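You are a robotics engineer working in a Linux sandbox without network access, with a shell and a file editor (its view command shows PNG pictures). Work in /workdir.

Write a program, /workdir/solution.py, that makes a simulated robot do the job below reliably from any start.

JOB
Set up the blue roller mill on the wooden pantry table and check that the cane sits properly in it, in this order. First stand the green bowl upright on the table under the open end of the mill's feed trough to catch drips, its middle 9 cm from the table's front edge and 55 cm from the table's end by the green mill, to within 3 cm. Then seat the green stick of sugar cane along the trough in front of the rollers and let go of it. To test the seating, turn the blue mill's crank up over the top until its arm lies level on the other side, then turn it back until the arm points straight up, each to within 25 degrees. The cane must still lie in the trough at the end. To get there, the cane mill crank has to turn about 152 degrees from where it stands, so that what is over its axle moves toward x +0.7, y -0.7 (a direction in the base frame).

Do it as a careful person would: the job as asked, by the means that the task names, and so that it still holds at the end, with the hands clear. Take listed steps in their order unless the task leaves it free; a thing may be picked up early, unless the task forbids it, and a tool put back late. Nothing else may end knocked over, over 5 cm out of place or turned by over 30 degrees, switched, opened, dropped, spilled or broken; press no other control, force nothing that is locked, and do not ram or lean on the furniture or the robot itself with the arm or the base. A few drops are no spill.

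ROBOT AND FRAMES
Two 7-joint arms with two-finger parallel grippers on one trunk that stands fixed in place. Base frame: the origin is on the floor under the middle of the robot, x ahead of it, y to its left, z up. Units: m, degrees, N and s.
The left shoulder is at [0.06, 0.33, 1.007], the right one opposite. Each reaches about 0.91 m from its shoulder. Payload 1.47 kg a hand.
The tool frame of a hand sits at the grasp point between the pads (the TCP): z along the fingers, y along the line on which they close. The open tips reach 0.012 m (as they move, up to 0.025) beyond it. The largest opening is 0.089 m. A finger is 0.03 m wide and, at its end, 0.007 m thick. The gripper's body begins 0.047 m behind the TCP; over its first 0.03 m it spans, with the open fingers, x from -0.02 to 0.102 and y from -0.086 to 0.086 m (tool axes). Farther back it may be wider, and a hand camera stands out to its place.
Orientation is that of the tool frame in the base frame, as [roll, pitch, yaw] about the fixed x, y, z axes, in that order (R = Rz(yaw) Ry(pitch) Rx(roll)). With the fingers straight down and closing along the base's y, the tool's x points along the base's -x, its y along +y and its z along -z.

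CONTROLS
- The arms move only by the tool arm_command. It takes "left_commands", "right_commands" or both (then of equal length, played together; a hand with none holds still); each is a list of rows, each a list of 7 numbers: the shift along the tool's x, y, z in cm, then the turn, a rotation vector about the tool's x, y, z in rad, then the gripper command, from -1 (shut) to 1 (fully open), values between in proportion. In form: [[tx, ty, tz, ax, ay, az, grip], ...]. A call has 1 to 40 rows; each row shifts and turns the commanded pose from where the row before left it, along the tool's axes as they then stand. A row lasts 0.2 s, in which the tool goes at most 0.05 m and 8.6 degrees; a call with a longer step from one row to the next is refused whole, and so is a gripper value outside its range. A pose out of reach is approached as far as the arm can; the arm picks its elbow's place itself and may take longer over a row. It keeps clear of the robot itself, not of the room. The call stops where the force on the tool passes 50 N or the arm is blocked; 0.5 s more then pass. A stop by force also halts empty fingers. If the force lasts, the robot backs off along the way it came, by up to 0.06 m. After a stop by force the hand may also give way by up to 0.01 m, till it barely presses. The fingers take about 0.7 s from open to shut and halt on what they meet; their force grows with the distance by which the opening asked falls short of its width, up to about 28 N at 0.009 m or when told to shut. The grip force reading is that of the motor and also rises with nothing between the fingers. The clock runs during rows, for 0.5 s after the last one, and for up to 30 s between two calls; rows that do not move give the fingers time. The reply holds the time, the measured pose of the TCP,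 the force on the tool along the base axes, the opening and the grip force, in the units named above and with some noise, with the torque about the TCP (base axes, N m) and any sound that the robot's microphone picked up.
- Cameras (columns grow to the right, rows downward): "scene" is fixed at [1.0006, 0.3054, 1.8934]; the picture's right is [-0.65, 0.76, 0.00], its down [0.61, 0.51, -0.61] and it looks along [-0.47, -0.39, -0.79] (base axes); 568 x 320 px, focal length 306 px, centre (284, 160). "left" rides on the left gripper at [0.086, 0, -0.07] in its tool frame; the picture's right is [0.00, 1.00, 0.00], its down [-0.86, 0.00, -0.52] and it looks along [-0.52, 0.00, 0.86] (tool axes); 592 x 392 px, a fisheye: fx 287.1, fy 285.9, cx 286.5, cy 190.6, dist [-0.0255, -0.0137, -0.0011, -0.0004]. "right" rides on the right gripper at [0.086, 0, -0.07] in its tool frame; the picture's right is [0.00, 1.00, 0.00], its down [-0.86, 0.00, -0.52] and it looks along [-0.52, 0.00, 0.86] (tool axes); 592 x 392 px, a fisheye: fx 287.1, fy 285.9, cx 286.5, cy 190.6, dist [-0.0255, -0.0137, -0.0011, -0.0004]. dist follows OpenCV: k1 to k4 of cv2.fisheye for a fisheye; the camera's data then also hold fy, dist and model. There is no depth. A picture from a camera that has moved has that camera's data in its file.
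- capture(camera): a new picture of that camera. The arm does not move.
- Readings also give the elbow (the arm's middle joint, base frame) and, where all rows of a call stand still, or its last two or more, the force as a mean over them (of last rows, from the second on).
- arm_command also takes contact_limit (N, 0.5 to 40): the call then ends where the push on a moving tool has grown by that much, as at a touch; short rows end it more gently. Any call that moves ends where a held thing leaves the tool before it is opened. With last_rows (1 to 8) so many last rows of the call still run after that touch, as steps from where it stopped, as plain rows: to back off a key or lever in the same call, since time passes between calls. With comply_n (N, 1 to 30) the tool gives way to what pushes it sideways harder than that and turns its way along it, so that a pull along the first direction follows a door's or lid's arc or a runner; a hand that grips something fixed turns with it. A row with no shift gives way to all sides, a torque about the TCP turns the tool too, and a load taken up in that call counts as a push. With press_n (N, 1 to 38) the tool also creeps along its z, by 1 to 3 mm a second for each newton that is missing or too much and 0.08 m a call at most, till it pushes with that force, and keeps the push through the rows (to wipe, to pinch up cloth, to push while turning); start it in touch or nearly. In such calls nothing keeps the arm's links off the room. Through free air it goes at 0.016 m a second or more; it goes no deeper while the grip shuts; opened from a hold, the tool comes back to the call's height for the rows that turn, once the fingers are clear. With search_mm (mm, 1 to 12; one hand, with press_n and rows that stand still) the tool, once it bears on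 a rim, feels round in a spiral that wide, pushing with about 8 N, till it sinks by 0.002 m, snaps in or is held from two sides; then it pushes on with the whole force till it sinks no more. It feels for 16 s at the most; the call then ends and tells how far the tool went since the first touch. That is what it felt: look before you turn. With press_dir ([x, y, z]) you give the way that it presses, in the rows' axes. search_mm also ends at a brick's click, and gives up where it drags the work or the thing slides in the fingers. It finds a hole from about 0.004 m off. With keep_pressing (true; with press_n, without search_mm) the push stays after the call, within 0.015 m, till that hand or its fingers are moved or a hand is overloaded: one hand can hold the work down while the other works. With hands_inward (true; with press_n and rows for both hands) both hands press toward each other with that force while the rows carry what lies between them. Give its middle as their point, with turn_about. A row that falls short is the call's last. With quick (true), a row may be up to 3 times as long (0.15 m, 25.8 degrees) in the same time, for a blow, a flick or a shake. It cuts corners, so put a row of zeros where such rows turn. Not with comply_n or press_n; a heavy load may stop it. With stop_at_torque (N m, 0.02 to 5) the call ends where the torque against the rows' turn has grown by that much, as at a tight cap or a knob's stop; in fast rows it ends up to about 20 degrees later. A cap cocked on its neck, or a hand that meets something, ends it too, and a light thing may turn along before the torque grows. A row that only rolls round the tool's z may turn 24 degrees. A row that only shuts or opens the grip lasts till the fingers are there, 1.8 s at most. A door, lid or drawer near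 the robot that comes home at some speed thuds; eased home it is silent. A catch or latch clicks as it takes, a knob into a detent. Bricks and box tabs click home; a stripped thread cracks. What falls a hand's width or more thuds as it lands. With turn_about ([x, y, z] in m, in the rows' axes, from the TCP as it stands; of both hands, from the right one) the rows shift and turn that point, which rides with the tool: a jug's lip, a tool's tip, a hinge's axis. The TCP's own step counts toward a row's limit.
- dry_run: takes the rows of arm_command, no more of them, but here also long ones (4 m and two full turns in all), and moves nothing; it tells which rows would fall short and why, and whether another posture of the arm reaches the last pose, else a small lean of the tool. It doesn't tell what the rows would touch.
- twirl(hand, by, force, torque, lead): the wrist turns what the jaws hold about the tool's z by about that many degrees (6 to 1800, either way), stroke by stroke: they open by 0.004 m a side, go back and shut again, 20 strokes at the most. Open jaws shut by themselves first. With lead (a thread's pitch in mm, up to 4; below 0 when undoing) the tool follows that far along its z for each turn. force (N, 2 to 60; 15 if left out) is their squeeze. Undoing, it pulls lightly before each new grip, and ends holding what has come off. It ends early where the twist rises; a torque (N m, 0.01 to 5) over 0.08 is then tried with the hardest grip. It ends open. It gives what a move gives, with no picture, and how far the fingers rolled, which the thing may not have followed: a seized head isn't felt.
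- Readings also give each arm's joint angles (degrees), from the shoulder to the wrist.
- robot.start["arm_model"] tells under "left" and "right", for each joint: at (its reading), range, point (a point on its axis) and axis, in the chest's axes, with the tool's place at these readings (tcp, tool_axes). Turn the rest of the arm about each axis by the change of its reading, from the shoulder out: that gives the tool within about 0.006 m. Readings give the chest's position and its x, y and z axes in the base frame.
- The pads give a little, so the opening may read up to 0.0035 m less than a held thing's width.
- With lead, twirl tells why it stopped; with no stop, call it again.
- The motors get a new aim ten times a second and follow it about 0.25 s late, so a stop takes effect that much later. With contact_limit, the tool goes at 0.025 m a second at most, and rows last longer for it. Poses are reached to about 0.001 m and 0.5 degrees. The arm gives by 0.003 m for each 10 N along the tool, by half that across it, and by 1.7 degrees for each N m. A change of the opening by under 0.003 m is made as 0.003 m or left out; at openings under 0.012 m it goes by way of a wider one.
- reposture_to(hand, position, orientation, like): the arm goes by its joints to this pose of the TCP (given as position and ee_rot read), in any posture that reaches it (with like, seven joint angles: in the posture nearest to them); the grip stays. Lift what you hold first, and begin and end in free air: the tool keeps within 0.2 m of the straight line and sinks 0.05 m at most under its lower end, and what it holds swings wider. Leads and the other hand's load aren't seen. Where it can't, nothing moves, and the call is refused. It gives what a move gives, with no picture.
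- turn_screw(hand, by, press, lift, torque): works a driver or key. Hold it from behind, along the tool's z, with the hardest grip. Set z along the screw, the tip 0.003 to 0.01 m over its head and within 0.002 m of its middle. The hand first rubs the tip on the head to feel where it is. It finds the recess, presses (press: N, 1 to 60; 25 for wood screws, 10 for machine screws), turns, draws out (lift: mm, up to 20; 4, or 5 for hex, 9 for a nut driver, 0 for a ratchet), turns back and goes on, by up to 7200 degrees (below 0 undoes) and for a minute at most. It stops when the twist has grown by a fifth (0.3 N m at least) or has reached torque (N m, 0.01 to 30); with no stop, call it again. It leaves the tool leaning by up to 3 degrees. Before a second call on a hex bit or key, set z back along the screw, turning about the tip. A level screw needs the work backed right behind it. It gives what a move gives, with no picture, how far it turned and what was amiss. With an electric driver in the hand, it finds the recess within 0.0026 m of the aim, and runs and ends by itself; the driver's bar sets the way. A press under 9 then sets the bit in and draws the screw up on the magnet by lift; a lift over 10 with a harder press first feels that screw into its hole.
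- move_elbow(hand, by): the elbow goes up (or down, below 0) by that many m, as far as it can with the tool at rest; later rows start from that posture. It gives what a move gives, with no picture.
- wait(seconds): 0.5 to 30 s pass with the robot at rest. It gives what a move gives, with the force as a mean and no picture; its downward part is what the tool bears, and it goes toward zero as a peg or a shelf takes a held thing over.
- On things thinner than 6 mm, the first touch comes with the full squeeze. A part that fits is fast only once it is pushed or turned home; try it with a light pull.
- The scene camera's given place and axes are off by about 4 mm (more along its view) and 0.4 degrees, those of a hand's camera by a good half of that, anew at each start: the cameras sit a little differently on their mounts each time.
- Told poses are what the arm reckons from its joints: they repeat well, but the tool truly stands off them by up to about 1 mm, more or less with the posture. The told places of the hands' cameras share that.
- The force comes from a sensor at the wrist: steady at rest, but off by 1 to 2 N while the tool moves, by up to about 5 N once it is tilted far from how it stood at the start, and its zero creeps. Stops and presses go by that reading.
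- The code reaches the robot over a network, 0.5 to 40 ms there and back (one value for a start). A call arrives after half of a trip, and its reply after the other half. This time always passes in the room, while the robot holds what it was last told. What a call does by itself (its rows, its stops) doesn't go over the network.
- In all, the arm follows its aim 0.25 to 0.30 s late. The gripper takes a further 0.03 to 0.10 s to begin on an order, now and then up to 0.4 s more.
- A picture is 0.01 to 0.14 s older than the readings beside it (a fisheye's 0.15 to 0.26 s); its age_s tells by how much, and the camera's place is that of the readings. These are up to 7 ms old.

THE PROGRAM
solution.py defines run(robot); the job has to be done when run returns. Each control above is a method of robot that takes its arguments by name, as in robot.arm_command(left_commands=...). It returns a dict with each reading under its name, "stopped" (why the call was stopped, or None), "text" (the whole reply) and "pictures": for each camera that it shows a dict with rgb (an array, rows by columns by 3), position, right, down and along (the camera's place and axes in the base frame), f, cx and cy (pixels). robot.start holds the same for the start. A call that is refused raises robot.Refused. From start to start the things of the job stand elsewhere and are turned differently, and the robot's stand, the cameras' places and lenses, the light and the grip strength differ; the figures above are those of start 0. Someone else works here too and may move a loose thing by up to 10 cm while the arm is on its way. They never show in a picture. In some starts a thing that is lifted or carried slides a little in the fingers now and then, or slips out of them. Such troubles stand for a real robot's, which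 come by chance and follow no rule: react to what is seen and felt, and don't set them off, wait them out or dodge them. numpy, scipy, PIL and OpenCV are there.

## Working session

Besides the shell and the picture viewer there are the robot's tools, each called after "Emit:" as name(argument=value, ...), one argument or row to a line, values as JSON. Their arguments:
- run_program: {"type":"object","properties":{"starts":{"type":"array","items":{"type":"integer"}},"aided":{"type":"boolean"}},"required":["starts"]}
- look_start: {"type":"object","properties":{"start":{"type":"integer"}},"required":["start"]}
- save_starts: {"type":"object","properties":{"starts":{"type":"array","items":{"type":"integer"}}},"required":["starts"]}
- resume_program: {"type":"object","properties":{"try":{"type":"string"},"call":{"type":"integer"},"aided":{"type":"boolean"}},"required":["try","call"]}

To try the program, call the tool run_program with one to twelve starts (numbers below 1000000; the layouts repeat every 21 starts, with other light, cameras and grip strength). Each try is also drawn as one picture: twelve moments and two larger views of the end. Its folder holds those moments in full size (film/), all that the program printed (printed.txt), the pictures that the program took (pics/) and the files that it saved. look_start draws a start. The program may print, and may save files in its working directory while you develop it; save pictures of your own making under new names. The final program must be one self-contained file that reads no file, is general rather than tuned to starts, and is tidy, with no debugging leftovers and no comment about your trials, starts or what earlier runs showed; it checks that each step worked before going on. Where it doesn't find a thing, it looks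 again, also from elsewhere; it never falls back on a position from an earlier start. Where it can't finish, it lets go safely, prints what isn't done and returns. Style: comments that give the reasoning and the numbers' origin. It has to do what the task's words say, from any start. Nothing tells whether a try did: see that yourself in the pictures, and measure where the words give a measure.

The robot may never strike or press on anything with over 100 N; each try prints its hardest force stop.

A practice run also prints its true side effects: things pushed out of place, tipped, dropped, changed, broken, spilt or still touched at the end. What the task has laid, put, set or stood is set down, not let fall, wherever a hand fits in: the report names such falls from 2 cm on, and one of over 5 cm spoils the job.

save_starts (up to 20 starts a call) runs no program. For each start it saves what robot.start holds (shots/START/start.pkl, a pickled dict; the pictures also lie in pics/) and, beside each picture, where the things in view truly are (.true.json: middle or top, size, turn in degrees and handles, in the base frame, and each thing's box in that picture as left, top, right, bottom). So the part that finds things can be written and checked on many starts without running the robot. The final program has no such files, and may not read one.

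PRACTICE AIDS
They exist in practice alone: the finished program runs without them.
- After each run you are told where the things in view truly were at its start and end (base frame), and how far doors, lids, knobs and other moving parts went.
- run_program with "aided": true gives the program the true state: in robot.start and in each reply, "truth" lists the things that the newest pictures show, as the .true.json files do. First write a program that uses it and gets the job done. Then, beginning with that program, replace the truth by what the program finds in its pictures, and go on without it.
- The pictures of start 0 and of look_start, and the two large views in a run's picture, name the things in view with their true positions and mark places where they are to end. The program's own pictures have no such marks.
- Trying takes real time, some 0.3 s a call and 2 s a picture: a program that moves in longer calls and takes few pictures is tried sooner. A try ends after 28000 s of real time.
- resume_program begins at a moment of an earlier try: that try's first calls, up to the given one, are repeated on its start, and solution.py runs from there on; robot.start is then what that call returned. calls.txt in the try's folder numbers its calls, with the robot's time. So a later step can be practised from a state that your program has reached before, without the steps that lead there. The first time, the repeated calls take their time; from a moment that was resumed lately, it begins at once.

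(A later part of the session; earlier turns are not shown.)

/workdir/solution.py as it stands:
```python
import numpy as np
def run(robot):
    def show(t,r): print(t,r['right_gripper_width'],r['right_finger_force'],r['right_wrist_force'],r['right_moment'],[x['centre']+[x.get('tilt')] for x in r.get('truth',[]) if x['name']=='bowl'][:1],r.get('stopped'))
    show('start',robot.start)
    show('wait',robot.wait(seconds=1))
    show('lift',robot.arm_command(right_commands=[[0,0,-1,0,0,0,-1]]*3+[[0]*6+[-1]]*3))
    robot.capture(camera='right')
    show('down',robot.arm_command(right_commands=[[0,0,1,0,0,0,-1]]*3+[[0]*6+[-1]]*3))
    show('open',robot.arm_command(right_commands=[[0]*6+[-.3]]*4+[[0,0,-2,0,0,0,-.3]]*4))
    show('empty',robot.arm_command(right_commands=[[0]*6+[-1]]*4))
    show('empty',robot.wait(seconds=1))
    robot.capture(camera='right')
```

```bash
cd /workdir && cat mk.sh && ./mk.sh dev && wc -l solution.py dev/p*.py && cat dev/p1_motion.py
```

```text
#!/bin/sh
cd /workdir; cat dev/p1_motion.py dev/p2_vision.py dev/p3_job.py > solution.py
[ "$1" = dev ] && cat dev/p4_dev.py >> solution.py
python3 -c "import ast;ast.parse(open('solution.py').read())" && wc -l solution.py
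1251 solution.py
  1251 solution.py
   303 dev/p1_motion.py
   361 dev/p2_vision.py
   510 dev/p3_job.py
    77 dev/p4_dev.py
  2502 total
"""Set up the cane mill: bowl under the trough, cane in the trough, crank over and back.

The things are found by fitting their outlines to the colours in the pictures. Each grasp is
planned on the arm's model before the arm moves, and each step ends with a look or a reading
that tells whether it worked. A step that did not work is begun anew from what is seen then.

Lengths are in m and angles in rad. A pose is (position, axes), with the axes as columns.
"""
import itertools
from collections import namedtuple
from functools import partial

import cv2
import numpy as np
from scipy.ndimage import binary_fill_holes
from scipy.optimize import least_squares
from scipy.spatial.transform import Rotation
from scipy.special import expit

UP = np.array([0.0, 0.0, 1.0])
FULL_OPENING = 0.089                            # from the robot's description

# The task's own measures: the bowl's middle from the table's front edge and from its end, and the
# crank's two stops. Crank angles count from straight up, positive away from the trough.
FROM_EDGE, FROM_END = 0.09, 0.55
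LEVEL, UPRIGHT = np.pi / 2, 0.0

# Sizes measured on the things themselves. Places are in the mill's frame: the origin lies on the
# floor under the trough's middle, x runs toward the rollers and y toward the green mill.
TABLE_Z, TROUGH_Z, WALL_Z = 0.84, 1.027, 1.044  # table top, trough floor, top of the trough's walls
BOWL_RADIUS, BOWL_HEIGHT = 0.065, 0.056
BOWL_RINGS = [(0.012, 0.062), (0.024, 0.057), (0.036, 0.05), (0.048, 0.04)]   # depth under the rim, radius
CANE_RADIUS, CANE_LENGTH = 0.013, 0.16
AXLE = np.array([0.125, 0.0, 1.074])
CRANK_RADIUS, ARM_RADIUS, ARM_Y = 0.15, 0.005, -0.091
HANDLE_RADIUS, HANDLE_LENGTH, HANDLE_Y = 0.011, 0.075, -0.135

# Boxes are (lowest corner, highest corner).
FRAME_BOXES = [
    ((0.08, 0.055, TABLE_Z), (0.17, 0.073, 1.120)),       # side plates
    ((0.08, -0.073, TABLE_Z), (0.17, -0.055, 1.120)),
    ((0.08, -0.055, 1.106), (0.17, 0.055, 1.124)),        # lid
    ((0.08, 0.055, TABLE_Z), (0.17, 0.099, 0.846)),       # feet
    ((0.08, -0.099, TABLE_Z), (0.17, -0.055, 0.846)),
]
INSIDE_BOX = ((0.079, -0.054, TABLE_Z), (0.171, 0.054, 1.106))      # the room between the plates
ROLLER_BOX = ((0.104, -0.055, 0.96), (0.17, 0.055, 1.106))
TROUGH_BOX = ((-0.085, -0.027, 1.024), (0.085, 0.027, WALL_Z))
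TROUGH_SHEETS = [
    ((-0.085, -0.027, 1.024), (0.085, 0.027, TROUGH_Z)),
    ((-0.085, 0.024, 1.024), (0.085, 0.027, WALL_Z)),
    ((-0.085, -0.027, 1.024), (0.085, -0.024, WALL_Z)),
]
TROUGH_FLANKS = [((-0.085, y, 1.024), (0.085, y, WALL_Z - 0.001)) for y in (-0.027, 0.027)]
TABLE_BOX = ((-0.195, -1.11, 0.0), (0.365, 0.55, TABLE_Z))
# Three boxes cover the disc that the crank can sweep; they stand in for it until it is measured.
CRANK_BOXES = [(AXLE + [-x, -0.175, -z], AXLE + [x, -0.085, z]) for x, z in ((0.162, 0.08), (0.13, 0.13), (0.08, 0.162))]
# The rest of the pantry, as keep-out zones for the arms.
ROOM_BOXES = [
    ((0.365, -2.0, 0.0), (1.0, 2.0, 3.0)),                # wall
    ((-0.45, 0.55, 0.0), (0.365, 1.3, 0.92)),             # freezer
    ((0.03, 0.33, TABLE_Z), (0.31, 0.52, 1.32)),          # green mill with its dish
    ((0.18, 0.235, 0.92), (0.22, 0.34, 1.09)),            # its crank
    ((0.04, -0.43, TABLE_Z), (0.28, -0.33, 0.93)),        # nutcracker
    ((0.21, -0.40, TABLE_Z), (0.31, -0.36, 1.21)),        # its lever
    ((0.12, -1.2, 1.25), (0.365, -0.45, 1.8)),            # shelf
    ((-0.18, -0.34, TABLE_Z), (-0.01, -0.17, 0.885)),     # nut dish
    ((-0.14, 0.41, TABLE_Z), (0.0, 0.52, 0.915)),         # mug
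]


# ---------------------------------------------------------------------------------- geometry

def unit(v):
    v = np.asarray(v, float)
    return v / np.linalg.norm(v, axis=-1, keepdims=True)


def turn(vector):
    return Rotation.from_rotvec(vector).as_matrix()


def heading(angle):
    return np.array([np.cos(angle), np.sin(angle), 0.0])


def leaning(toward, tilt):
    """Straight down, leant by tilt toward a level direction."""
    return toward * np.sin(tilt) - UP * np.cos(tilt)


def tool_axes(z, x):
    """Axes with this z, and x as near as can be to the given one."""
    z = unit(z)
    x = unit(x - (x @ z) * z)
    return np.column_stack([x, np.cross(z, x), z])


def between(a, b, count):
    """Evenly spaced poses after a, up to and including b."""
    (p0, r0), (p1, r1) = a, b
    spin = Rotation.from_matrix(r1 @ r0.T).as_rotvec()
    shares = np.arange(1, count + 1) / count
    return [(p0 + s * (p1 - p0), r @ r0) for s, r in zip(shares, turn(shares[:, None] * spin))]


def shifted(pose, by):
    return pose[0] + by, pose[1]


def backed(pose, by):
    """The pose drawn back along its own fingers."""
    return shifted(pose, -by * pose[1][:, 2])


def crank_point(angle, y, radius=CRANK_RADIUS):
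    return AXLE + [radius * np.sin(angle), y, radius * np.cos(angle)]


class Frame:
    """A level frame in the base frame. For the mill, z only takes up a camera's error in height."""

    def __init__(self, x, y, yaw, z=0.0):
        self.values = np.array([x, y, yaw, z], float)
        self.origin = np.array([x, y, z], float)
        self.axes = turn(yaw * UP)
        self.yaw, self.inward, self.along = yaw, self.axes[:, 0], self.axes[:, 1]

    def base(self, points):
        return np.asarray(points, float) @ self.axes.T + self.origin

    def local(self, points):
        return (np.asarray(points, float) - self.origin) @ self.axes


# ---------------------------------------------------------------------------------- planning

class Arm:
    """Kinematics from robot.start["arm_model"]; q holds one posture in each row."""

    FINGER_BALLS, HAND_BALLS = 6, 18            # how many of the first balls() belong to each

    def __init__(self, start, name):
        model = start["arm_model"][name]
        origin, axes = np.array(start["chest position"]), np.array(start["chest axes"]).T
        self.home = np.radians(model["at"])
        self.low, self.high = np.radians(model["range"]).T
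        self.points = np.array(model["point"]) @ axes.T + origin
        self.axes = unit(np.array(model["axis"]) @ axes.T)
        self.tcp = axes @ model["tcp"] + origin
        self.tool = Rotation.from_matrix(axes @ np.array(model["tool_axes"]).T).as_matrix()

    def forward(self, q):
        """The tool's positions and axes, and a point on each joint's axis with its direction."""
        count = len(q)
        spin, shift = np.tile(np.eye(3), (count, 1, 1)), np.zeros((count, 3))
        points, axes = np.empty((count, 7, 3)), np.empty((count, 7, 3))
        for j in range(7):
            points[:, j], axes[:, j] = spin @ self.points[j] + shift, spin @ self.axes[j]
            spin = spin @ turn((q[:, j:j + 1] - self.home[j]) * self.axes[j])
            shift = points[:, j] - spin @ self.points[j]
        return spin @ self.tcp + shift, spin @ self.tool, points, axes

    def solve(self, position, axes, q, steps):
        """Postures for these poses by the least joint motion, as rows move the arm; and which got there."""
        lever = 0.25                            # weighs turns against shifts: about the hand's length
        for step in range(steps + 1):
            p, r, points, joint_axes = self.forward(q)
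            spin = Rotation.from_matrix(axes @ r.transpose(0, 2, 1)).as_rotvec()
            error = np.hstack([position - p, lever * spin])
            if step == steps:
                return q, np.linalg.norm(error, axis=1) < 0.001
            jac = np.concatenate([np.cross(joint_axes, p[:, None] - points), lever * joint_axes], 2)
            damped = jac.transpose(0, 2, 1) @ jac + 1e-4 * np.eye(6)
            change = (jac @ np.linalg.solve(damped, error[..., None]))[..., 0]
            change /= np.maximum(1, np.abs(change).max(1, keepdims=True) / 0.4)
            q = np.clip(q + change, self.low + 0.08, self.high - 0.08)

    def balls(self, q, opening):
        """Centres and radii of balls that cover the arm, sized from its description and pictures."""
        p, r, points, axes = self.forward(q)
        y, sides = opening / 2, (-1, 1)
        hand = [(x, s * (y + 0.005), 0.015, 0.009) for s in sides for x in (-0.008, 0.008)]       # tips
        hand += [(0, s * (y + 0.008), -0.012, 0.018) for s in sides]                              # fingers
        hand += [(0, s * (y + 0.024), -0.055, 0.022) for s in sides]                              # knuckles
        hand += [(0, s * 0.024, -0.072, 0.036) for s in sides] + [(0, s * 0.015, -0.125, 0.042) for s in sides]
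        hand += [(-0.04, 0, -0.1, 0.028), (0.09, 0, -0.085, 0.027), (0.055, 0, -0.11, 0.02)]      # plug, camera
        hand = np.array(hand + [(0, 0, z, 0.048) for z in (-0.175, -0.22, -0.265)])               # flange
        shoulder, upper, elbow, wrist = (points[:, j] for j in (1, 2, 3, 5))
        forearm = axes[:, 4] * np.sign(np.sum(axes[:, 4] * (wrist - elbow), 1, keepdims=True))
        links = [(wrist - back * forearm + side * axes[:, 5], radius) for back, side, radius in (
            (0, 0.025, 0.058), (0, -0.05, 0.058), (0.06, -0.045, 0.052), (0.07, 0.01, 0.052),   # it bulges to one side
            (0.11, -0.03, 0.052), (0.15, 0, 0.056), (0.21, 0, 0.06))]
        links += [((wrist - 0.21 * forearm + elbow) / 2 - 0.05 * axes[:, 3], 0.07)]
        links += [(elbow + 0.02 * axes[:, 3], 0.07), (elbow - 0.065 * axes[:, 3], 0.068)]
        links += [(shoulder + t * (upper - shoulder) + side * axes[:, 1], 0.07) for t, side in ((0.55, 0.05), (0.8, 0))]
        centres = [p[:, None] + hand[:, :3] @ r.transpose(0, 2, 1), np.stack([c for c, _ in links], 1)]
        return np.concatenate(centres, 1), np.r_[hand[:, 3], [radius for _, radius in links]]


class Space:
    """What one arm has to keep clear of: boxes in the mill's frame, and groups of (centres, radii)."""

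    def __init__(self, arm, mill, boxes, balls, rng):
        self.arm, self.mill, self.rng = arm, mill, rng
        self.boxes = np.array(boxes + [TROUGH_BOX, TABLE_BOX])
        self.centres = np.concatenate([centres for centres, _ in balls])
        self.radii = np.concatenate([np.broadcast_to(radii, len(centres)) for centres, radii in balls])

    def gaps(self, points, radii, boxes):
        local = self.mill.local(points)[..., None, :]
        outside = np.maximum(boxes[:, 0] - local, local - boxes[:, 1])
        to_boxes = np.linalg.norm(np.maximum(outside, 0), axis=-1) + np.minimum(outside.max(-1), 0)
        to_balls = np.linalg.norm(points[..., None, :] - self.centres, axis=-1) - self.radii
        return (np.minimum(to_boxes.min(-1), to_balls.min(-1)) - radii).min(1)

    def clearance(self, q, opening, working=False):
        """The smallest gap of each posture. Fingers at work may come close, and down to trough and table."""
        centres, radii = self.arm.balls(q, opening)
        n, m = Arm.FINGER_BALLS, Arm.HAND_BALLS
        fingers = self.gaps(centres[:, :n], radii[:n], self.boxes[:-2] if working else self.boxes)
        rest = self.gaps(centres[:, n:], radii[n:], self.boxes)
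        foot = centres[:, :m] - self.arm.points[0]          # the hand against the arm's own foot
        foot[..., 2] = np.maximum(foot[..., 2] - 0.05, 0)
        own = (np.linalg.norm(foot, axis=-1) - 0.11 - radii[:m]).min(1)
        return np.min([fingers + (0.01 if working else 0), rest, own], 0)

    def postures(self, position, axes, now, tries=10):
        """Postures for these poses, solved from the present one and from scattered elbow-up ones."""
        spread = self.rng.normal(size=(len(position), tries, 7)) * [0.6, 0.3, 0.6, 0.3, 0.9, 0.4, 0]
        seeds = [0, 0.2, 0, 1.5, 0, 1.2, 0] + spread
        reach = position - self.arm.points[0]
        seeds[..., 0] = self.arm.axes[0, 2] * np.arctan2(reach[:, 1], reach[:, 0])[:, None]
        seeds[..., 0] += 0.3 * spread[..., 0] - 0.8 * spread[..., 2]    # joint 3 turns the same way as joint 1
        seeds[..., 6] = np.linspace(-2.6, 2.6, tries)
        seeds[:, 0] = now
        index = np.repeat(np.arange(len(position)), tries)
        q, reached = self.arm.solve(position[index], axes[index], seeds.reshape(-1, 7), 25)
        return index[reached], q[reached]

    def choose(self, paths, penalties, now, opening):
        """Cost, number and first posture of the best of equally long paths; None if none is free."""
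        position = np.array([[p for p, _ in path] for path in paths])
        axes = np.array([[r for _, r in path] for path in paths])
        index, q = self.postures(position[:, 0], axes[:, 0], now)
        track, gap = np.empty((len(q), 0, 7)), np.full(len(q), np.inf)
        for k in range(position.shape[1]):
            if not len(q):
                break
            after, good = self.arm.solve(position[index, k], axes[index, k], q, 4)
            gap = np.minimum(gap, self.clearance(after, opening, working=True))
            good &= (gap > 0) & (np.abs(after - q).max(1) < 0.7)        # a larger jump is a singular pose
            good &= after[:, 3] > 0.7           # the arm is at full stretch at 0.4; this leaves 7 mm of reach
            index, q, gap = index[good], after[good], gap[good]
            track = np.concatenate([track[good], q[:, None]], 1)
        if not len(q):
            return None
        to_limit = np.minimum(track - self.arm.low, self.arm.high - track).min((1, 2))
        bend = track[:, :, 3]
        # Room comes first (3 cm are wanted, 1 cm badly), then distance from the joints' limits and from
        # a stretched or folded elbow; short ways and an untwisted upper arm settle the rest.
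        cost = (np.asarray(penalties)[index]
                + 100 * np.maximum(0.03 - gap, 0) + 300 * np.maximum(0.01 - gap, 0)
                + 4 * np.maximum(0.35 - to_limit, 0)
                + 5 * np.maximum(0.95 - bend.min(1), 0) + 2 * np.maximum(bend.max(1) - 2.6, 0)
                + 0.075 * np.abs(np.diff(track, axis=1)).sum((1, 2))
                + 0.08 * np.abs(track[:, 0] - now) @ [1, 1, 1, 1, 1, 1, 0.5]
                + 0.3 * np.abs(track[:, :, 2]).max(1))
        best = np.argmin(cost)
        return cost[best], index[best], track[best, 0]

    def route(self, start, goal, opening):
        """Postures, the goal last, between which the joints can run straight; None if none are found."""
        shares = np.linspace(0, 1, 25)
        at_start, at_goal = self.clearance(np.array([start, goal]), opening)

        def free(a, b, gap_a=1.0, gap_b=1.0):
            q = a + shares[:, None] * (b - a)
            p = self.arm.forward(q)[0]
            line = p[0] + shares[:, None] * (p[-1] - p[0])
            # reposture_to allows 0.2 m off the line and 0.05 m of sinking; a quarter is kept in hand.
            if np.linalg.norm(p - line, axis=1).max() > 0.15 or p[:, 2].min() < min(p[0, 2], p[-1, 2]) - 0.035:
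                return False
            # 4 cm of room on the way; from an end that has less, the room only has to grow.
            wanted = np.minimum(gap_a + 0.1 * shares, gap_b + 0.1 * (1 - shares)) - 0.004
            return np.all(self.clearance(q, opening) >= np.minimum(wanted, 0.04))

        if free(start, goal, at_start, at_goal):
            return [goal]
        count = 1500
        vias = start + self.rng.uniform(0, 1, (count, 1)) * (goal - start)
        vias += self.rng.normal(size=(count, 7)) * self.rng.uniform(0.05, 0.6, (count, 1))
        vias = np.clip(vias, self.arm.low + 0.2, self.arm.high - 0.2)
        vias = vias[self.clearance(vias, opening) > 0.05]
        detour = np.linalg.norm(vias - start, axis=1) + np.linalg.norm(vias - goal, axis=1)
        firsts, lasts = [], []
        for via in vias[np.argsort(detour)][:400]:
            first, last = free(start, via, gap_a=at_start), free(via, goal, gap_b=at_goal)
            if first and last:
                return [via, goal]
            firsts += [via] if first else []
            lasts += [via] if last else []
        return next(([a, b, goal] for a, b in itertools.product(firsts[:15], lasts[:15]) if free(a, b)), None)
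```

```bash
cd /workdir && cat dev/p2_vision.py
```

```text
# ---------------------------------------------------------------------------------- seeing

def ramp(value, low, high):
    """0 at low, 1 at high."""
    return np.clip((value - low) / (high - low), 0, 1)


def hit(origin, rays, boxes, pad=0.0):
    """How far each ray runs until it enters one of the boxes; inf if it never does."""
    nearest = np.full(len(rays), np.inf)
    inverse = 1 / np.where(np.abs(rays) < 1e-9, 1e-9, rays).T
    for low, high in np.asarray(boxes, float):
        a, b = (low - pad - origin)[:, None] * inverse, (high + pad - origin)[:, None] * inverse
        enter, leave = np.minimum(a, b).max(0), np.maximum(a, b).min(0)
        nearest = np.where((enter <= leave) & (leave > 0), np.minimum(nearest, enter), nearest)
    return nearest


def box_miss(origin, rays, boxes):
    """By how much each ray misses the boxes, by separating axes; below 0 inside their outline."""
    size, sine = np.abs(rays), np.sqrt(1.000001 - rays ** 2)
    misses = []
    for low, high in np.asarray(boxes, float):
        half = (high - low) / 2
        width = size[:, [1, 2, 0]] * half[[2, 0, 1]] + size[:, [2, 0, 1]] * half[[1, 2, 0]]
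        misses.append(((np.abs(np.cross(rays, low + half - origin)) - width) / sine).max(1))
    return np.min(misses, 0)


def rod_miss(origin, rays, centre, axis, radius, length):
    """The same for a cylinder with flat ends."""
    slant = np.abs(rays @ axis)
    sine = np.sqrt(1.000001 - slant ** 2)
    across = np.cross(rays, axis) / sine[:, None]
    sideways = np.abs(across @ (centre - origin))
    lengthwise = np.abs(np.cross(across, rays) @ (centre - origin))
    end_face = slant * np.sqrt(np.maximum(radius ** 2 - sideways ** 2, 0))
    return np.maximum(sideways - radius, lengthwise - length / 2 * sine - end_face)


def on_plane(origin, rays, point, normal=UP):
    """Where the rays meet a plane; far away for those that run away from it."""
    run = ((point - origin) @ normal) / (rays @ normal + 1e-12)
    return origin + np.where(run > 0, run, 1e3)[:, None] * rays


def gripper_boxes(opening):
    """What a hand hides from its own camera, in its tool frame: body, fingers and knuckles."""
    y, tip = opening / 2, 0.023 - 1.5 * opening ** 2        # the tips draw back as the fingers open
    boxes = [((-0.04, -0.065, -0.16), (0.045, 0.065, -0.056))]
    for x, inner, outer, back, front in ((0.014, y, y + 0.013, -0.03, tip), (0.012, y + 0.002, y + 0.027, -0.06, tip - 0.042)):
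        boxes += [((-x, inner, back), (x, outer, front)), ((-x, -outer, back), (x, -inner, front))]
    return boxes


class View:
    """A picture as one ray for each pixel, with how well (0 to 1) the pixel shows each colour."""

    def __init__(self, picture, tool=None, opening=None):
        self.size = picture["rgb"].shape[:2]
        self.origin, self.focal = np.array(picture["position"]), picture["f"]
        rows, columns = np.indices(self.size).reshape(2, -1)
        x = (columns - picture["cx"]) / picture["f"]
        y = (rows - picture["cy"]) / picture.get("fy", picture["f"])
        z, self.usable = np.ones_like(x), np.ones(len(x), bool)
        if picture.get("model") == "fisheye":
            radius = angle = np.hypot(x, y) + 1e-9
            for _ in range(4):
                angle = radius / np.polyval([*picture["dist"][::-1], 1], angle ** 2)
            z, self.usable = radius / np.tan(angle), radius < 0.98      # the lens is black beyond
        self.rays = unit(np.column_stack([x, y, z]) @ np.array([picture["right"], picture["down"], picture["along"]]))
        if tool is not None:
            position, axes = tool
            self.usable &= np.isinf(hit((self.origin - position) @ axes, self.rays @ axes, gripper_boxes(opening), 0.002))

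        # Differences between the channels are taken as shares of the brightest one, so that exposure
        # drops out; the 12 keeps the grain of dark pixels from counting. Each ramp lies between a
        # thing's share and its background's: blue paint 0.3 and more against 0.1 for tinted greys,
        # the bowl 0.55 against 0.25 for the green mill, the cane 0.2 to 0.3 against 0.03 for wood.
        red, green, blue = cv2.split(cv2.GaussianBlur(picture["rgb"].astype(np.float32), (0, 0), 0.7))
        value = np.maximum(np.maximum(red, green), blue) + 12
        warmth = (red - blue) / value
        bowl = ramp((green - np.maximum(red, blue)) / value, 0.2, 0.4)
        lime = ramp((green - (red + blue) / 2) / value, 0.07, 0.15) * ramp(warmth, 0.02, 0.12)
        lime *= ramp((green - red) / value, 0.35, 0.25)
        block = np.ones((5, 5))                 # bridges the cane's glint, and removes the bowl's lime fringe
        lime = cv2.morphologyEx(lime, cv2.MORPH_CLOSE, block) * (1 - cv2.dilate(bowl, block))
        lime[binary_fill_holes(lime > 0.8) & (green > 240)] = 1     # a wide glint is burnt out to white
        colours = {
            "blue": ramp(-warmth, 0.1, 0.24) * ramp((blue - green) / value, -0.08, 0),
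            "green": bowl,
            "lime": lime,
            "steel": np.maximum(ramp(warmth, 0.18, 0.06), lime) * (1 - bowl),       # with the cane in it
            "wood": ramp((red - blue) / max(np.percentile(red - blue, 80), 10), 0.25, 0.5),  # unlike the dim floor
        }
        self.colours = {name: colour.ravel() for name, colour in colours.items()}


# A shape is made from a few values. It has a colour, a centre and a size that bounds it; miss() tells
# by how much rays pass outside its outline, and unclear() on which rays its colour can't be foretold.

class Body:
    """The mill's blue frame, from the values of the mill's Frame."""

    colour, size = "blue", 0.2

    def __init__(self, values):
        self.mill = Frame(*values)
        self.centre = self.mill.base([AXLE[0], 0, (TABLE_Z + 1.124) / 2])

    def miss(self, origin, rays):
        return box_miss(self.mill.local(origin), rays @ self.mill.axes, FRAME_BOXES)

    def unclear(self, origin, rays):
        origin, rays = self.mill.local(origin), rays @ self.mill.axes
        return hit(origin, rays, [INSIDE_BOX, TROUGH_BOX]) < hit(origin, rays, FRAME_BOXES)


class Trough:
    """The steel trough against the table, from the same values. Its flanks mirror the wood."""

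    colour, size = "steel", 0.1

    def __init__(self, values):
        self.mill = Frame(*values)
        self.centre = self.mill.base([0, 0, WALL_Z])

    def miss(self, origin, rays):
        return box_miss(self.mill.local(origin), rays @ self.mill.axes, TROUGH_SHEETS)

    def unclear(self, origin, rays):
        origin, rays = self.mill.local(origin), rays @ self.mill.axes
        behind = on_plane(origin, rays, TABLE_Z * UP)[:, 0]
        return ((hit(origin, rays, TROUGH_FLANKS) < hit(origin, rays, TROUGH_SHEETS) + 0.001)
                | np.isfinite(hit(origin, rays, FRAME_BOXES + [INSIDE_BOX], 0.004))
                | (behind < TABLE_BOX[0][0] + 0.01) | (behind > TABLE_BOX[1][0] - 0.01))


class Crank:
    """The crank's blue arm, from the mill's values and the crank's angle."""

    name, colour, size = "crank", "blue", CRANK_RADIUS / 2 + ARM_RADIUS

    def __init__(self, values):
        self.mill, self.angle = Frame(*values[:4]), values[4]
        self.centre = self.mill.base(crank_point(self.angle, ARM_Y, CRANK_RADIUS / 2))
        self.axis = self.mill.inward * np.sin(self.angle) + UP * np.cos(self.angle)
        self.handle = self.mill.base(crank_point(self.angle, HANDLE_Y))

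    def miss(self, origin, rays):
        return rod_miss(origin, rays, self.centre, self.axis, ARM_RADIUS, CRANK_RADIUS + ARM_RADIUS)

    def unclear(self, origin, rays):
        mill = hit(self.mill.local(origin), rays @ self.mill.axes, FRAME_BOXES + [INSIDE_BOX, TROUGH_BOX], 0.003)
        return np.isfinite(mill) | (rod_miss(origin, rays, self.handle, self.mill.along, HANDLE_RADIUS, HANDLE_LENGTH) < 0)

    def balls(self):
        arm = self.centre + np.linspace(-0.07, 0.07, 8)[:, None] * self.axis
        return np.r_[arm, self.handle + np.linspace(-0.03, 0.04, 5)[:, None] * self.mill.along], 0.014


class Corner:
    """The table's front edge and its end by the green mill, from their corner's x, y and yaw."""

    colour, size = "wood", 0.42

    def __init__(self, values):
        self.frame = Frame(*values, TABLE_Z)
        self.centre = self.frame.base([0, -0.33, 0])

    def miss(self, origin, rays):
        x, y, _ = self.frame.local(on_plane(origin, rays, TABLE_Z * UP)).T
        return np.maximum(-x, y)

    def unclear(self, origin, rays):
        x, y, _ = self.frame.local(on_plane(origin, rays, TABLE_Z * UP)).T
        return (x > 0.25) | (y < -0.7)          # things stand in the way beyond


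class Loose:
    """A round thing that can be carried, from its centre and its axis."""

    def __init__(self, values):
        self.centre, self.axis = np.array(values[:3]), unit(values[3:])
        self.values = np.r_[self.centre, self.axis]

    def carried(self, before, after):
        """Where it goes with a hand that moves between these poses."""
        spin = after[1] @ before[1].T
        return type(self)(np.r_[after[0] + spin @ (self.centre - before[0]), spin @ self.axis])


class Bowl(Loose):
    """The bowl's rim, which bounds its green inside. The outside mirrors the table."""

    name, colour, size = "bowl", "green", BOWL_RADIUS

    def miss(self, origin, rays, depth=0.0, radius=BOWL_RADIUS):
        centre = self.centre - depth * self.axis
        return np.linalg.norm(on_plane(origin, rays, centre, self.axis) - centre, axis=1) - radius

    def unclear(self, origin, rays):
        wall = np.min([self.miss(origin, rays, *ring) for ring in BOWL_RINGS], 0)
        return (wall < 0) & (self.miss(origin, rays) > 0.002)

    def balls(self):
        return self.centre - 0.016 * UP + 0.048 * np.array([heading(k * np.pi / 6) for k in range(12)]), 0.022


class Cane(Loose):
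    name, colour, size = "cane", "lime", CANE_LENGTH / 2

    def miss(self, origin, rays):
        return rod_miss(origin, rays, self.centre, self.axis, CANE_RADIUS, CANE_LENGTH)

    def unclear(self, origin, rays):
        return np.zeros(len(rays), bool)

    def balls(self):
        return self.centre + np.linspace(-0.07, 0.07, 8)[:, None] * self.axis, 0.015


def samples(view, shape, band, mill):
    """Rays on the shape and in a band round it, the colour seen on them, and which of them count."""
    offset = shape.centre - view.origin
    distance = np.linalg.norm(offset)
    cone = min(1.3 * (shape.size + band) / distance, 1.4)
    index = np.flatnonzero(view.rays @ offset > distance * np.cos(cone))
    count = int(6000 * max(1, 0.1 * shape.size / band))     # leaves a thousand or so in the band
    index = np.random.default_rng(0).permutation(index)[:count]
    index = index[shape.miss(view.origin, view.rays[index]) < band]
    rays = view.rays[index]
    shown = view.usable[index] & ~shape.unclear(view.origin, rays)
    if mill is not None:                        # the mill, grown by two pixels, may stand in front
        boxes = FRAME_BOXES + TROUGH_SHEETS + [ROLLER_BOX]
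        depth = np.linalg.norm(on_plane(view.origin, rays, shape.centre + CANE_RADIUS * UP) - view.origin, axis=1)
        shown &= hit(mill.local(view.origin), rays @ mill.axes, boxes, 2 * distance / view.focal) > depth
    return rays, view.colours[shape.colour][index], shown


def fit(kinds, view, guess, spread, reach, mill=None, finest=0.0):
    """The values for which these kinds of shape lie best on their colours.

    spread tells how far each value may be off (0 holds it), reach how far the outline may be off.
    The outline is blurred that widely at first and sharpened in steps, down to about a pixel.
    """
    guess, spread = np.array(guess, float), np.array(spread, float)
    free = np.diag(spread)[spread > 0]
    steps = np.zeros(len(free))
    finest = max(finest, 0.8 * np.linalg.norm(kinds[0](guess).centre - view.origin) / view.focal)
    widest = max(reach / 3, finest)
    for blur in np.geomspace(widest, finest, 2 + int(np.log2(widest / finest))):
        cues = []
        for kind in kinds:
            shape = kind(guess + steps @ free)
            rays, seen, shown = samples(view, shape, 4 * blur, mill)
            edge = shown & (shape.miss(view.origin, rays) > -4 * blur)
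            cues.append((kind, rays[edge][:1500], seen[edge][:1500]))

        def residuals(trial):
            # Neighbouring pixels err alike, so an outline weighs as 400 pixels however many it has.
            errors = [(expit(-kind(guess + trial @ free).miss(view.origin, rays) / blur) - seen)
                      * np.sqrt(400 / (len(seen) + 100)) for kind, rays, seen in cues]
            return np.concatenate([trial] + errors)

        steps = least_squares(residuals, steps, method="lm", ftol=1e-3, diff_step=1e-4, max_nfev=60).x
    return guess + steps @ free


def match(view, shape, mill=None):
    """The colour's share inside the outline less its share just outside: near 1 for a true find.

    It falls off where less than 30 percent of the shape can be seen.
    """
    rays, seen, shown = samples(view, shape, 0.012, mill)
    miss = shape.miss(view.origin, rays)
    inside, outside = seen[shown & (miss < 0)], seen[shown & (miss > 0.002)]
    return inside.sum() / max(len(inside), 0.3 * np.sum(miss < 0), 30) - outside.sum() / max(len(outside), 1)


def best_match(view, shapes, mill=None):
    """The shape that matches best, or None. Glints and shade cost a true one up to a third."""
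    scores = [match(view, shape, mill) for shape in shapes]
    return shapes[np.argmax(scores)] if shapes and max(scores) > 0.6 else None


def patches(view, colour, height, least_area):
    """The larger patches of a colour, each as points on the level plane at that height."""
    mask = ((view.colours[colour] > 0.5) & view.usable).reshape(view.size).astype(np.uint8)
    _, labels, stats, _ = cv2.connectedComponentsWithStats(cv2.morphologyEx(mask, cv2.MORPH_OPEN, np.ones((2, 2))))
    for label in 1 + np.argsort(-stats[1:, cv2.CC_STAT_AREA])[:25]:
        points = on_plane(view.origin, view.rays[labels.ravel() == label], height * UP)
        middle = np.median(points, 0)
        area = len(points) * (np.linalg.norm(middle - view.origin) / view.focal) ** 2
        if area > least_area and np.linalg.norm(middle[:2]) < 1.4:      # no arm reaches farther
            yield middle, points


def refit_mill(view, mill, reach=0.015):
    """The mill's frame as this view shows it, or None. Things measured against it share its errors."""
    values = fit([Body, Trough], view, mill.values, [reach, reach, 3 * reach, 0.002], reach)
    return Frame(*values) if best_match(view, [Body(values)]) else None


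def find_mill(view):
    """The mill's frame, or None. Its trough points to the table's front, the robot's side."""
    bodies = []
    for middle, _ in patches(view, "blue", 1.0, 0.004):     # a sixth of the mill's smaller side
        for yaw in np.arctan2(middle[1], middle[0]) + np.radians([-60, -30, 0, 30, 60]):
            guess = [*(middle - AXLE[0] * heading(yaw))[:2], yaw, 0]
            bodies.append(Body(fit([Body], view, guess, [0.05, 0.05, 0.3, 0], 0.05, finest=0.006)))
    body = best_match(view, bodies)
    mill = body and refit_mill(view, body.mill, 0.03)
    return mill and refit_mill(view, mill)


def find_bowl_place(view, mill):
    """The place that the task's two measures give on the table, or None if its edges aren't clear."""
    guess = [*mill.base([TABLE_BOX[0][0], TABLE_BOX[1][1], 0])[:2], mill.yaw]
    corner = best_match(view, [Corner(fit([Corner], view, guess, [0.05, 0.05, 0.05], 0.04))])
    return corner and corner.frame.base([FROM_EDGE, -FROM_END, 0])


def over_table(mill, point):
    low, high = np.array(TABLE_BOX)[:, :2]
    return np.all((low < mill.local(point)[:2]) & (mill.local(point)[:2] < high))


def find_bowl(view, mill):
    """The bowl where it stands upright on the table, or None."""
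    return best_match(view, [
        Bowl(fit([Bowl], view, [*middle, *UP], [0.05, 0.05, 0, 0, 0, 0], 0.04, mill))
        for middle, _ in patches(view, "green", TABLE_Z + BOWL_HEIGHT, 0.001) if over_table(mill, middle)], mill)


def find_cane(view, mill):
    """The cane where it lies on the table, or None."""
    canes = []
    for middle, points in patches(view, "lime", TABLE_Z + CANE_RADIUS, 0.0005):
        if over_table(mill, middle):
            axis = np.linalg.svd(points - points.mean(0), full_matrices=False)[2][0]
            canes.append(Cane(fit([Cane], view, [*middle, *axis], [0.05, 0.05, 0, 0.3, 0.3, 0], 0.04, mill)))
    return best_match(view, canes, mill)


def find_cane_in_trough(view, mill):
    """The cane where it lies lengthwise on the trough's floor, or None."""
    canes = [Cane(fit([Cane], view, [*mill.base([x, 0, TROUGH_Z + CANE_RADIUS]), *mill.inward],
                      [0.03, 0.03, 0, 0.1, 0.1, 0], 0.02, mill)) for x in (0.01, -0.03, -0.07)]
    # The walls leave it 11 mm to each side and some 8 degrees; a little is added for the view's error.
    return best_match(view, [cane for cane in canes if abs(mill.local(cane.centre)[1]) < 0.014
                             and abs(cane.axis @ mill.along) < 0.17], mill)


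def find_crank(view, mill):
    """The crank, or None. In steps of 3 degrees its tip moves by less than the arm's thickness."""
    cranks = [Crank([*mill.values, angle]) for angle in np.radians(np.arange(-180, 180, 3))]
    nearest = max(cranks, key=lambda crank: match(view, crank))
    return best_match(view, [Crank(fit([Crank], view, [*mill.values, nearest.angle], [0, 0, 0, 0, 0.05], 0.01))])
```

```bash
cd /workdir && cat dev/p3_job.py | head -330
```

```text
# ---------------------------------------------------------------------------------- moving

class Failed(Exception):
    """A step did not work; it may be begun anew from a fresh look."""


class Hand:
    """One arm's controls and its latest readings."""

    def __init__(self, robot, name):
        self.robot, self.name, self.arm = robot, name, Arm(robot.start, name)
        self.opening = FULL_OPENING             # as asked; width is as measured
        self.read(robot.start)
        self.aim = self.pose                    # as asked: rows count from it, not from the measured pose

    def read(self, reply):
        position, angles, joints, force, self.width = (
            reply[f"{self.name}_{key}"] for key in ("position", "ee_rot", "joint angles", "wrist_force", "gripper_width"))
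        self.pose = np.array(position), Rotation.from_euler("xyz", angles, degrees=True).as_matrix()
        self.joints, self.force = np.radians(joints), np.array(force)
        return reply.get("stopped")

    def look(self):
        self.read(self.robot.wait(seconds=0.5))             # the picture lags by up to 0.26 s
        return View(self.robot.capture(camera=self.name)["pictures"][self.name], self.pose, self.width)

    def command(self, rows, **limits):
        rows = [[*map(float, row), float(2 * self.opening / FULL_OPENING - 1)] for row in rows]
        return self.read(self.robot.arm_command(**{f"{self.name}_commands": rows}, **limits))

    def grip(self, opening):
        if opening != self.opening:
            self.opening = opening
            if self.command(np.zeros((4, 6))):              # the fingers take 0.7 s and may begin late
                self.aim = self.pose

    def move(self, poses, step=0.025, **limits):
        """Go through the poses on straight lines. Returns why the hand didn't get there, or None."""
        rows = []
        for pose in poses:
            spin = Rotation.from_matrix(self.aim[1].T @ pose[1]).magnitude()
            count = max(1, np.linalg.norm(pose[0] - self.aim[0]) / step, spin / np.radians(6))   # 8.6 are allowed
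            for after in between(self.aim, pose, int(np.ceil(count))):
                position, axes = self.aim
                rows.append([*(100 * (after[0] - position) @ axes), *Rotation.from_matrix(axes.T @ after[1]).as_rotvec()])
                self.aim = after
        stopped = None
        while rows and not stopped:
            stopped, rows = self.command(rows[:40], **limits), rows[40:]
        if not stopped and np.linalg.norm(self.pose[0] - self.aim[0]) > 0.015:      # more than the arm's give
            stopped = "out of reach"
        if stopped:
            self.aim = self.pose
        return stopped

    def assume(self, posture):
        """Go by the joints to this posture."""
        position, axes, _, _ = self.arm.forward(posture[None])
        angles = Rotation.from_matrix(axes[0]).as_euler("xyz", degrees=True)
        try:
            stopped = self.read(self.robot.reposture_to(hand=self.name, position=position[0].tolist(),
                                                        orientation=angles.tolist(), like=np.degrees(posture).tolist()))
        except self.robot.Refused as refusal:
            raise Failed(f"a move was refused: {refusal}") from refusal
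        self.aim = self.pose
        if stopped:
            raise Failed(f"a move was stopped: {stopped}")


# The hand's camera in the tool frame, from the robot's description: its place, and right, down, along.
LENS = np.array([0.086, 0, -0.07])
LENS_AXES = np.column_stack([[0, 1, 0], unit([-0.86, 0, -0.52]), unit([-0.52, 0, 0.86])])

# Lookouts in the mill's frame: where the camera is held and what it is aimed at. The overview is in
# line with the trough and takes in the mill, both edges of the table and what lies between.
OVERVIEW = ((-0.24, 0.0, 1.26), (0.0, 0.05, 0.95))
CRANK_VIEWS = [((-0.16, 0.08, 1.26), (0.08, -0.08, 1.14)), ((-0.18, -0.28, 1.24), (0.08, -0.08, 1.14))]
SIDE_VIEWS = [((-0.18, 0.22, 1.22), (0.04, 0.22, TABLE_Z)), ((-0.24, -0.18, 1.3), (0.02, -0.2, TABLE_Z))]

UNDER_TROUGH = np.array([-0.105, 0.0, TABLE_Z])     # where the task's two measures meet, by the table's size
CANE_X = 0.01               # the seated cane's middle: its front end is then 14 mm short of the rollers
BOWL_TILT = np.radians(22)  # the slope of the bowl's wall: pads at this lean hold it level
STAND_OFF = 0.09            # a grasp begins this far back, where the camera sees the thing past the fingers
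STROKE = np.radians(40)     # of the crank: the hand's lean can swing that far between wall and reach
ATTEMPTS = 10

# The openings that the pads read on each thing: its width less their give, with 3 to 4 mm either way.
# The bowl's 3 mm wall reads up to 8 mm where it curves under the pads; empty fingers read 0.
HOLDING = {Bowl: (0.001, 0.014), Cane: (0.021, 0.03), Crank: (0.017, 0.027)}

# One way to do a step: what speaks against it, the poses to be checked, how to grip and where to put down.
Option = namedtuple("Option", "penalty path grip put way", defaults=(None, None, None))


def camera_pose(eye, target, down):
    """The tool's pose that aims its camera, with the picture's down as near as can be to this direction."""
    down, left, along = tool_axes(target - eye, down).T
    axes = np.column_stack([-left, down, along]) @ LENS_AXES.T
    return eye - axes @ LENS, axes


def bowl_grip(toward, tilt, side, bowl):
    """A pinch on the rim's near side, the fingers leaning along the wall and the camera to one side."""
    z = leaning(toward, tilt)
    return bowl.centre - (BOWL_RADIUS - 0.002) * toward - 0.005 * z, tool_axes(z, side * np.cross(UP, toward))


def cane_grip(toward, tilt, back, cane):
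    """A grip behind the middle, leaning so that the hand stays clear of the mill.

    The tips (0.024 beyond the TCP, 0.03 wide) reach 9.5 mm under the cane's axis: deep enough to hold
    it, while they still clear the table, and the trough's floor, by 3.5 mm.
    """
    toward = unit(cane.axis * (cane.axis @ toward))
    z = leaning(toward, tilt)
    tips = cane.centre - back * toward + (0.015 * np.sin(tilt) - 0.0095) * UP
    return tips - 0.024 * z, tool_axes(z, toward)


def crank_grip(mill, angle, tilt, slant):
    """A grip across the handle, tilted toward the wall and slanting in from the handle's free end."""
    z = leaning(mill.inward, tilt) * np.cos(slant) + mill.along * np.sin(slant)
    return mill.base(crank_point(angle, HANDLE_Y - 0.01)), tool_axes(z, -mill.along)


def crank_strokes(mill, stops, tilts, slant):
    """The crank's way through these angles as strokes, each a list of angles and a list of poses.

    The handle is fast on its arm and rolls out of pads that don't turn with it, while the room keeps
    the hand from turning the whole way. So the hand turns along for one stroke and then takes a new
    hold. A stroke's least tilt runs from the first given one before the top to the second at the wall.
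    """
    strokes = []
    for start, stop in zip(stops, stops[1:]):
        ends = np.linspace(start, stop, 2 + int(abs(stop - start) / STROKE))
        for first, last in zip(ends, ends[1:]):
            angles, farthest = np.linspace(first, last, 5), max(first, last)
            least = np.interp(farthest, [-0.3, LEVEL], tilts)
            strokes.append((angles, [crank_grip(mill, angle, least + farthest - angle, slant) for angle in angles]))
    return strokes


# ---------------------------------------------------------------------------------- the job

class Job:
    def __init__(self, robot):
        self.robot, self.rng = robot, np.random.default_rng(0)
        self.hands = [Hand(robot, "right"), Hand(robot, "left")]
        self.hand = self.hands[0]               # the one at work; the other stays in its starting posture
        self.mill = self.place = self.bowl = self.cane = self.crank = None
        self.been_level = self.tested = False
        self.held = self.held_at = None         # the thing in the hand, as it was with the hand at that pose
        self.trail = []                         # the poses since the hand closed in on something

    # ---- what is done

    def bowl_stands(self, within=0.022):
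        """The task allows 3 cm; the rest is left for the errors of seeing the bowl and its place."""
        return self.bowl is not None and np.linalg.norm((self.bowl.centre - self.place)[:2]) < within

    def cane_in_trough(self):
        return self.cane is not None and self.cane.centre[2] > TROUGH_Z

    def cane_seated(self):
        return self.cane_in_trough() and abs(self.mill.local(self.cane.centre)[0] - CANE_X) < 0.018

    def undone(self):
        steps = (("standing the bowl under the trough", self.bowl_stands()),
                 ("seating the cane", self.cane_seated()), ("turning the crank over and back", self.tested))
        return [step for step, done in steps if not done]

    # ---- getting about

    def space(self, hand, without=None):
        other = self.hands[hand is self.hands[0]].arm
        centres, radii = other.balls(other.home[None], FULL_OPENING)
        mast = np.array([[-0.03, 0, z] for z in np.arange(0.75, 1.8, 0.07)])
        balls = [(centres[0], radii + 0.02), (mast, 0.06)]
        balls += [thing.balls() for thing in (self.bowl, self.cane, self.crank) if thing not in (None, without)]
        boxes = FRAME_BOXES + [ROLLER_BOX] + ROOM_BOXES + (CRANK_BOXES if self.crank is None else [])
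        return Space(hand.arm, self.mill, boxes, balls, self.rng)

    def has_room(self, thing, grip, way):
        """Whether a thing that is gripped at this pose passes everything by 5 mm on this way."""
        space = self.space(self.hand, without=thing)
        centres = np.array([thing.carried(grip, pose).balls()[0] for pose in way])
        return space.gaps(centres, thing.balls()[1], space.boxes).min() > 0.005

    def travel(self, posture):
        route = self.space(self.hand).route(self.hand.joints, posture, self.hand.opening)
        if route is None:
            raise Failed("the arm has no free way")
        for stop in route:
            self.hand.assume(stop)

    def begin(self, options, opening, without=None):
        """Bring the better hand to the start of the best option, and return that option."""
        plans = []
        for hand in self.hands:
            near = [option for option in options
                    if max(np.linalg.norm(p - hand.arm.points[0]) for p, _ in option.path) < 0.92]      # its reach
            best = near and self.space(hand, without).choose(
                [option.path for option in near], [option.penalty for option in near], hand.joints, opening)
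            if best:
                plans.append((best[0] + 0.5 * (hand is not self.hand), hand, near[best[1]], best[2]))
        if not plans:
            raise Failed("neither arm has room for the next move")
        _, hand, option, posture = min(plans, key=lambda plan: plan[0])
        if hand is not self.hand:
            self.travel(self.hand.arm.home)
            self.hand = hand
        self.travel(posture)
        hand.grip(opening)
        return option

    # ---- looking

    def views_from(self, lookouts):
        """A view from each lookout, or from near it, that an arm can reach."""
        for eye, target in lookouts:
            options = []
            for *offset, down in itertools.product((0, -0.05, -0.1), (0, -0.06), (0, -0.05), (1, -1)):
                # With the camera on the robot's side, the fingers don't hide the table's edge.
                pose = camera_pose(self.mill.base(np.add(eye, offset)), self.mill.base(target), down * self.mill.inward)
                options.append(Option(10 * np.linalg.norm(offset) + 1 - down, [pose]))
            try:
                self.begin(options, FULL_OPENING)
            except Failed:
                continue
            yield self.hand.look()

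    def first_views(self):
        """Views for as long as nothing is known of the room: the hands only turn where they stand."""
        yield View(self.robot.capture(camera="scene")["pictures"]["scene"])
        for hand in self.hands:
            position, axes = start = hand.aim
            views = []
            for yaw in np.radians([-40, 0, 40]):
                hand.move([(position, turn(yaw * UP) @ turn([0, -0.4, 0]) @ axes)])
                views.append(hand.look())
            hand.move([start])
            yield from views

    def survey(self):
        """Measure the mill from near by and find bowl and cane, from further lookouts if need be."""
        self.mill = self.mill or next(filter(None, map(find_mill, self.first_views())), None)
        if self.mill is None:
            raise Failed("the blue mill isn't to be seen")
        bowl = cane = None
        for view in self.views_from([OVERVIEW] + SIDE_VIEWS):
            mill = refit_mill(view, self.mill, 0.03)
            if self.place is None:
                mill = mill or find_mill(view)
                if mill is None:
                    continue
                mill = refit_mill(view, mill) or mill
                self.mill = Frame(*mill.values[:3])
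                # The place is given twice, by the trough and by the table's edges; they check each other.
                self.place, measured = self.mill.base(UNDER_TROUGH), find_bowl_place(view, mill)
                if measured is not None and np.linalg.norm(measured - self.place) < 0.02:
                    self.place = (self.place + measured) / 2
            mill = mill or self.mill
            bowl = bowl or find_bowl(view, mill)
            cane = cane or find_cane_in_trough(view, mill) or find_cane(view, mill)
            if bowl and cane:
                break
        else:
            if self.place is None:
                raise Failed("the blue mill can't be measured from near by")
            view = View(self.robot.capture(camera="scene")["pictures"]["scene"])
            bowl, cane = bowl or find_bowl(view, self.mill), cane or find_cane(view, self.mill)
        self.bowl, self.cane = bowl, cane

    def measure_crank(self, views):
        for view in views:
            crank = find_crank(view, refit_mill(view, self.mill) or self.mill)
            if crank:
                self.crank = Crank([*self.mill.values, crank.angle])
                return
        raise Failed("the crank isn't to be seen")

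    # ---- handling

    def check_hold(self, kind):
        low, high = HOLDING[kind]
        if not low < self.hand.width < high:
            self.held = None
            raise Failed(f"the {kind.name} isn't in the hand")

    def close_on(self, kind, pose):
        """Take hold at this pose. Returns what the force sensor read there with the hand still empty."""
        self.trail = [pose]
        if self.hand.move([pose], contact_limit=5):
            raise Failed(f"the fingers met something on their way to the {kind.name}")
        unloaded = self.hand.force
        self.hand.grip(0)
        self.check_hold(kind)
        return unloaded

    def take(self, thing, grip, find):
        """Close in on a loose thing. It is found anew on the way, as someone may have moved it."""
        for gap in (0.06, 0.04, None):
            seen = find(self.hand.look(), self.mill)
            if seen is None or np.linalg.norm(grip(seen)[0] - grip(thing)[0]) > 0.02:
                raise Failed(f"the {thing.name} isn't where it was")
            thing = seen
            if gap:
                self.trail = [grip(thing)]
                if self.hand.move([backed(grip(thing), gap)], contact_limit=8):
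                    raise Failed(f"the hand met something on its way to the {thing.name}")
        self.close_on(type(thing), grip(thing))
        self.held, self.held_at = thing, self.hand.pose

    def carry(self, poses, **limits):
        stopped = self.hand.move(poses, step=0.02, **limits)
        self.check_hold(type(self.held))
        if stopped:
            raise Failed(f"the {self.held.name} met something on its way")
        self.trail += poses

    def corrected(self, put, goal, view):
        """The pose near the planned one that brings the held thing, as the view shows it, onto the goal."""
        kind = type(self.held)
        self.check_hold(kind)
        expected = self.held.carried(self.held_at, self.hand.pose).values
        seen = best_match(view, [kind(fit([kind], view, expected, [0.015] * 3 + [0.2] * 3, reach)) for reach in (0.015, 0.045)])
        if seen:
            self.held, self.held_at = seen, self.hand.pose
```

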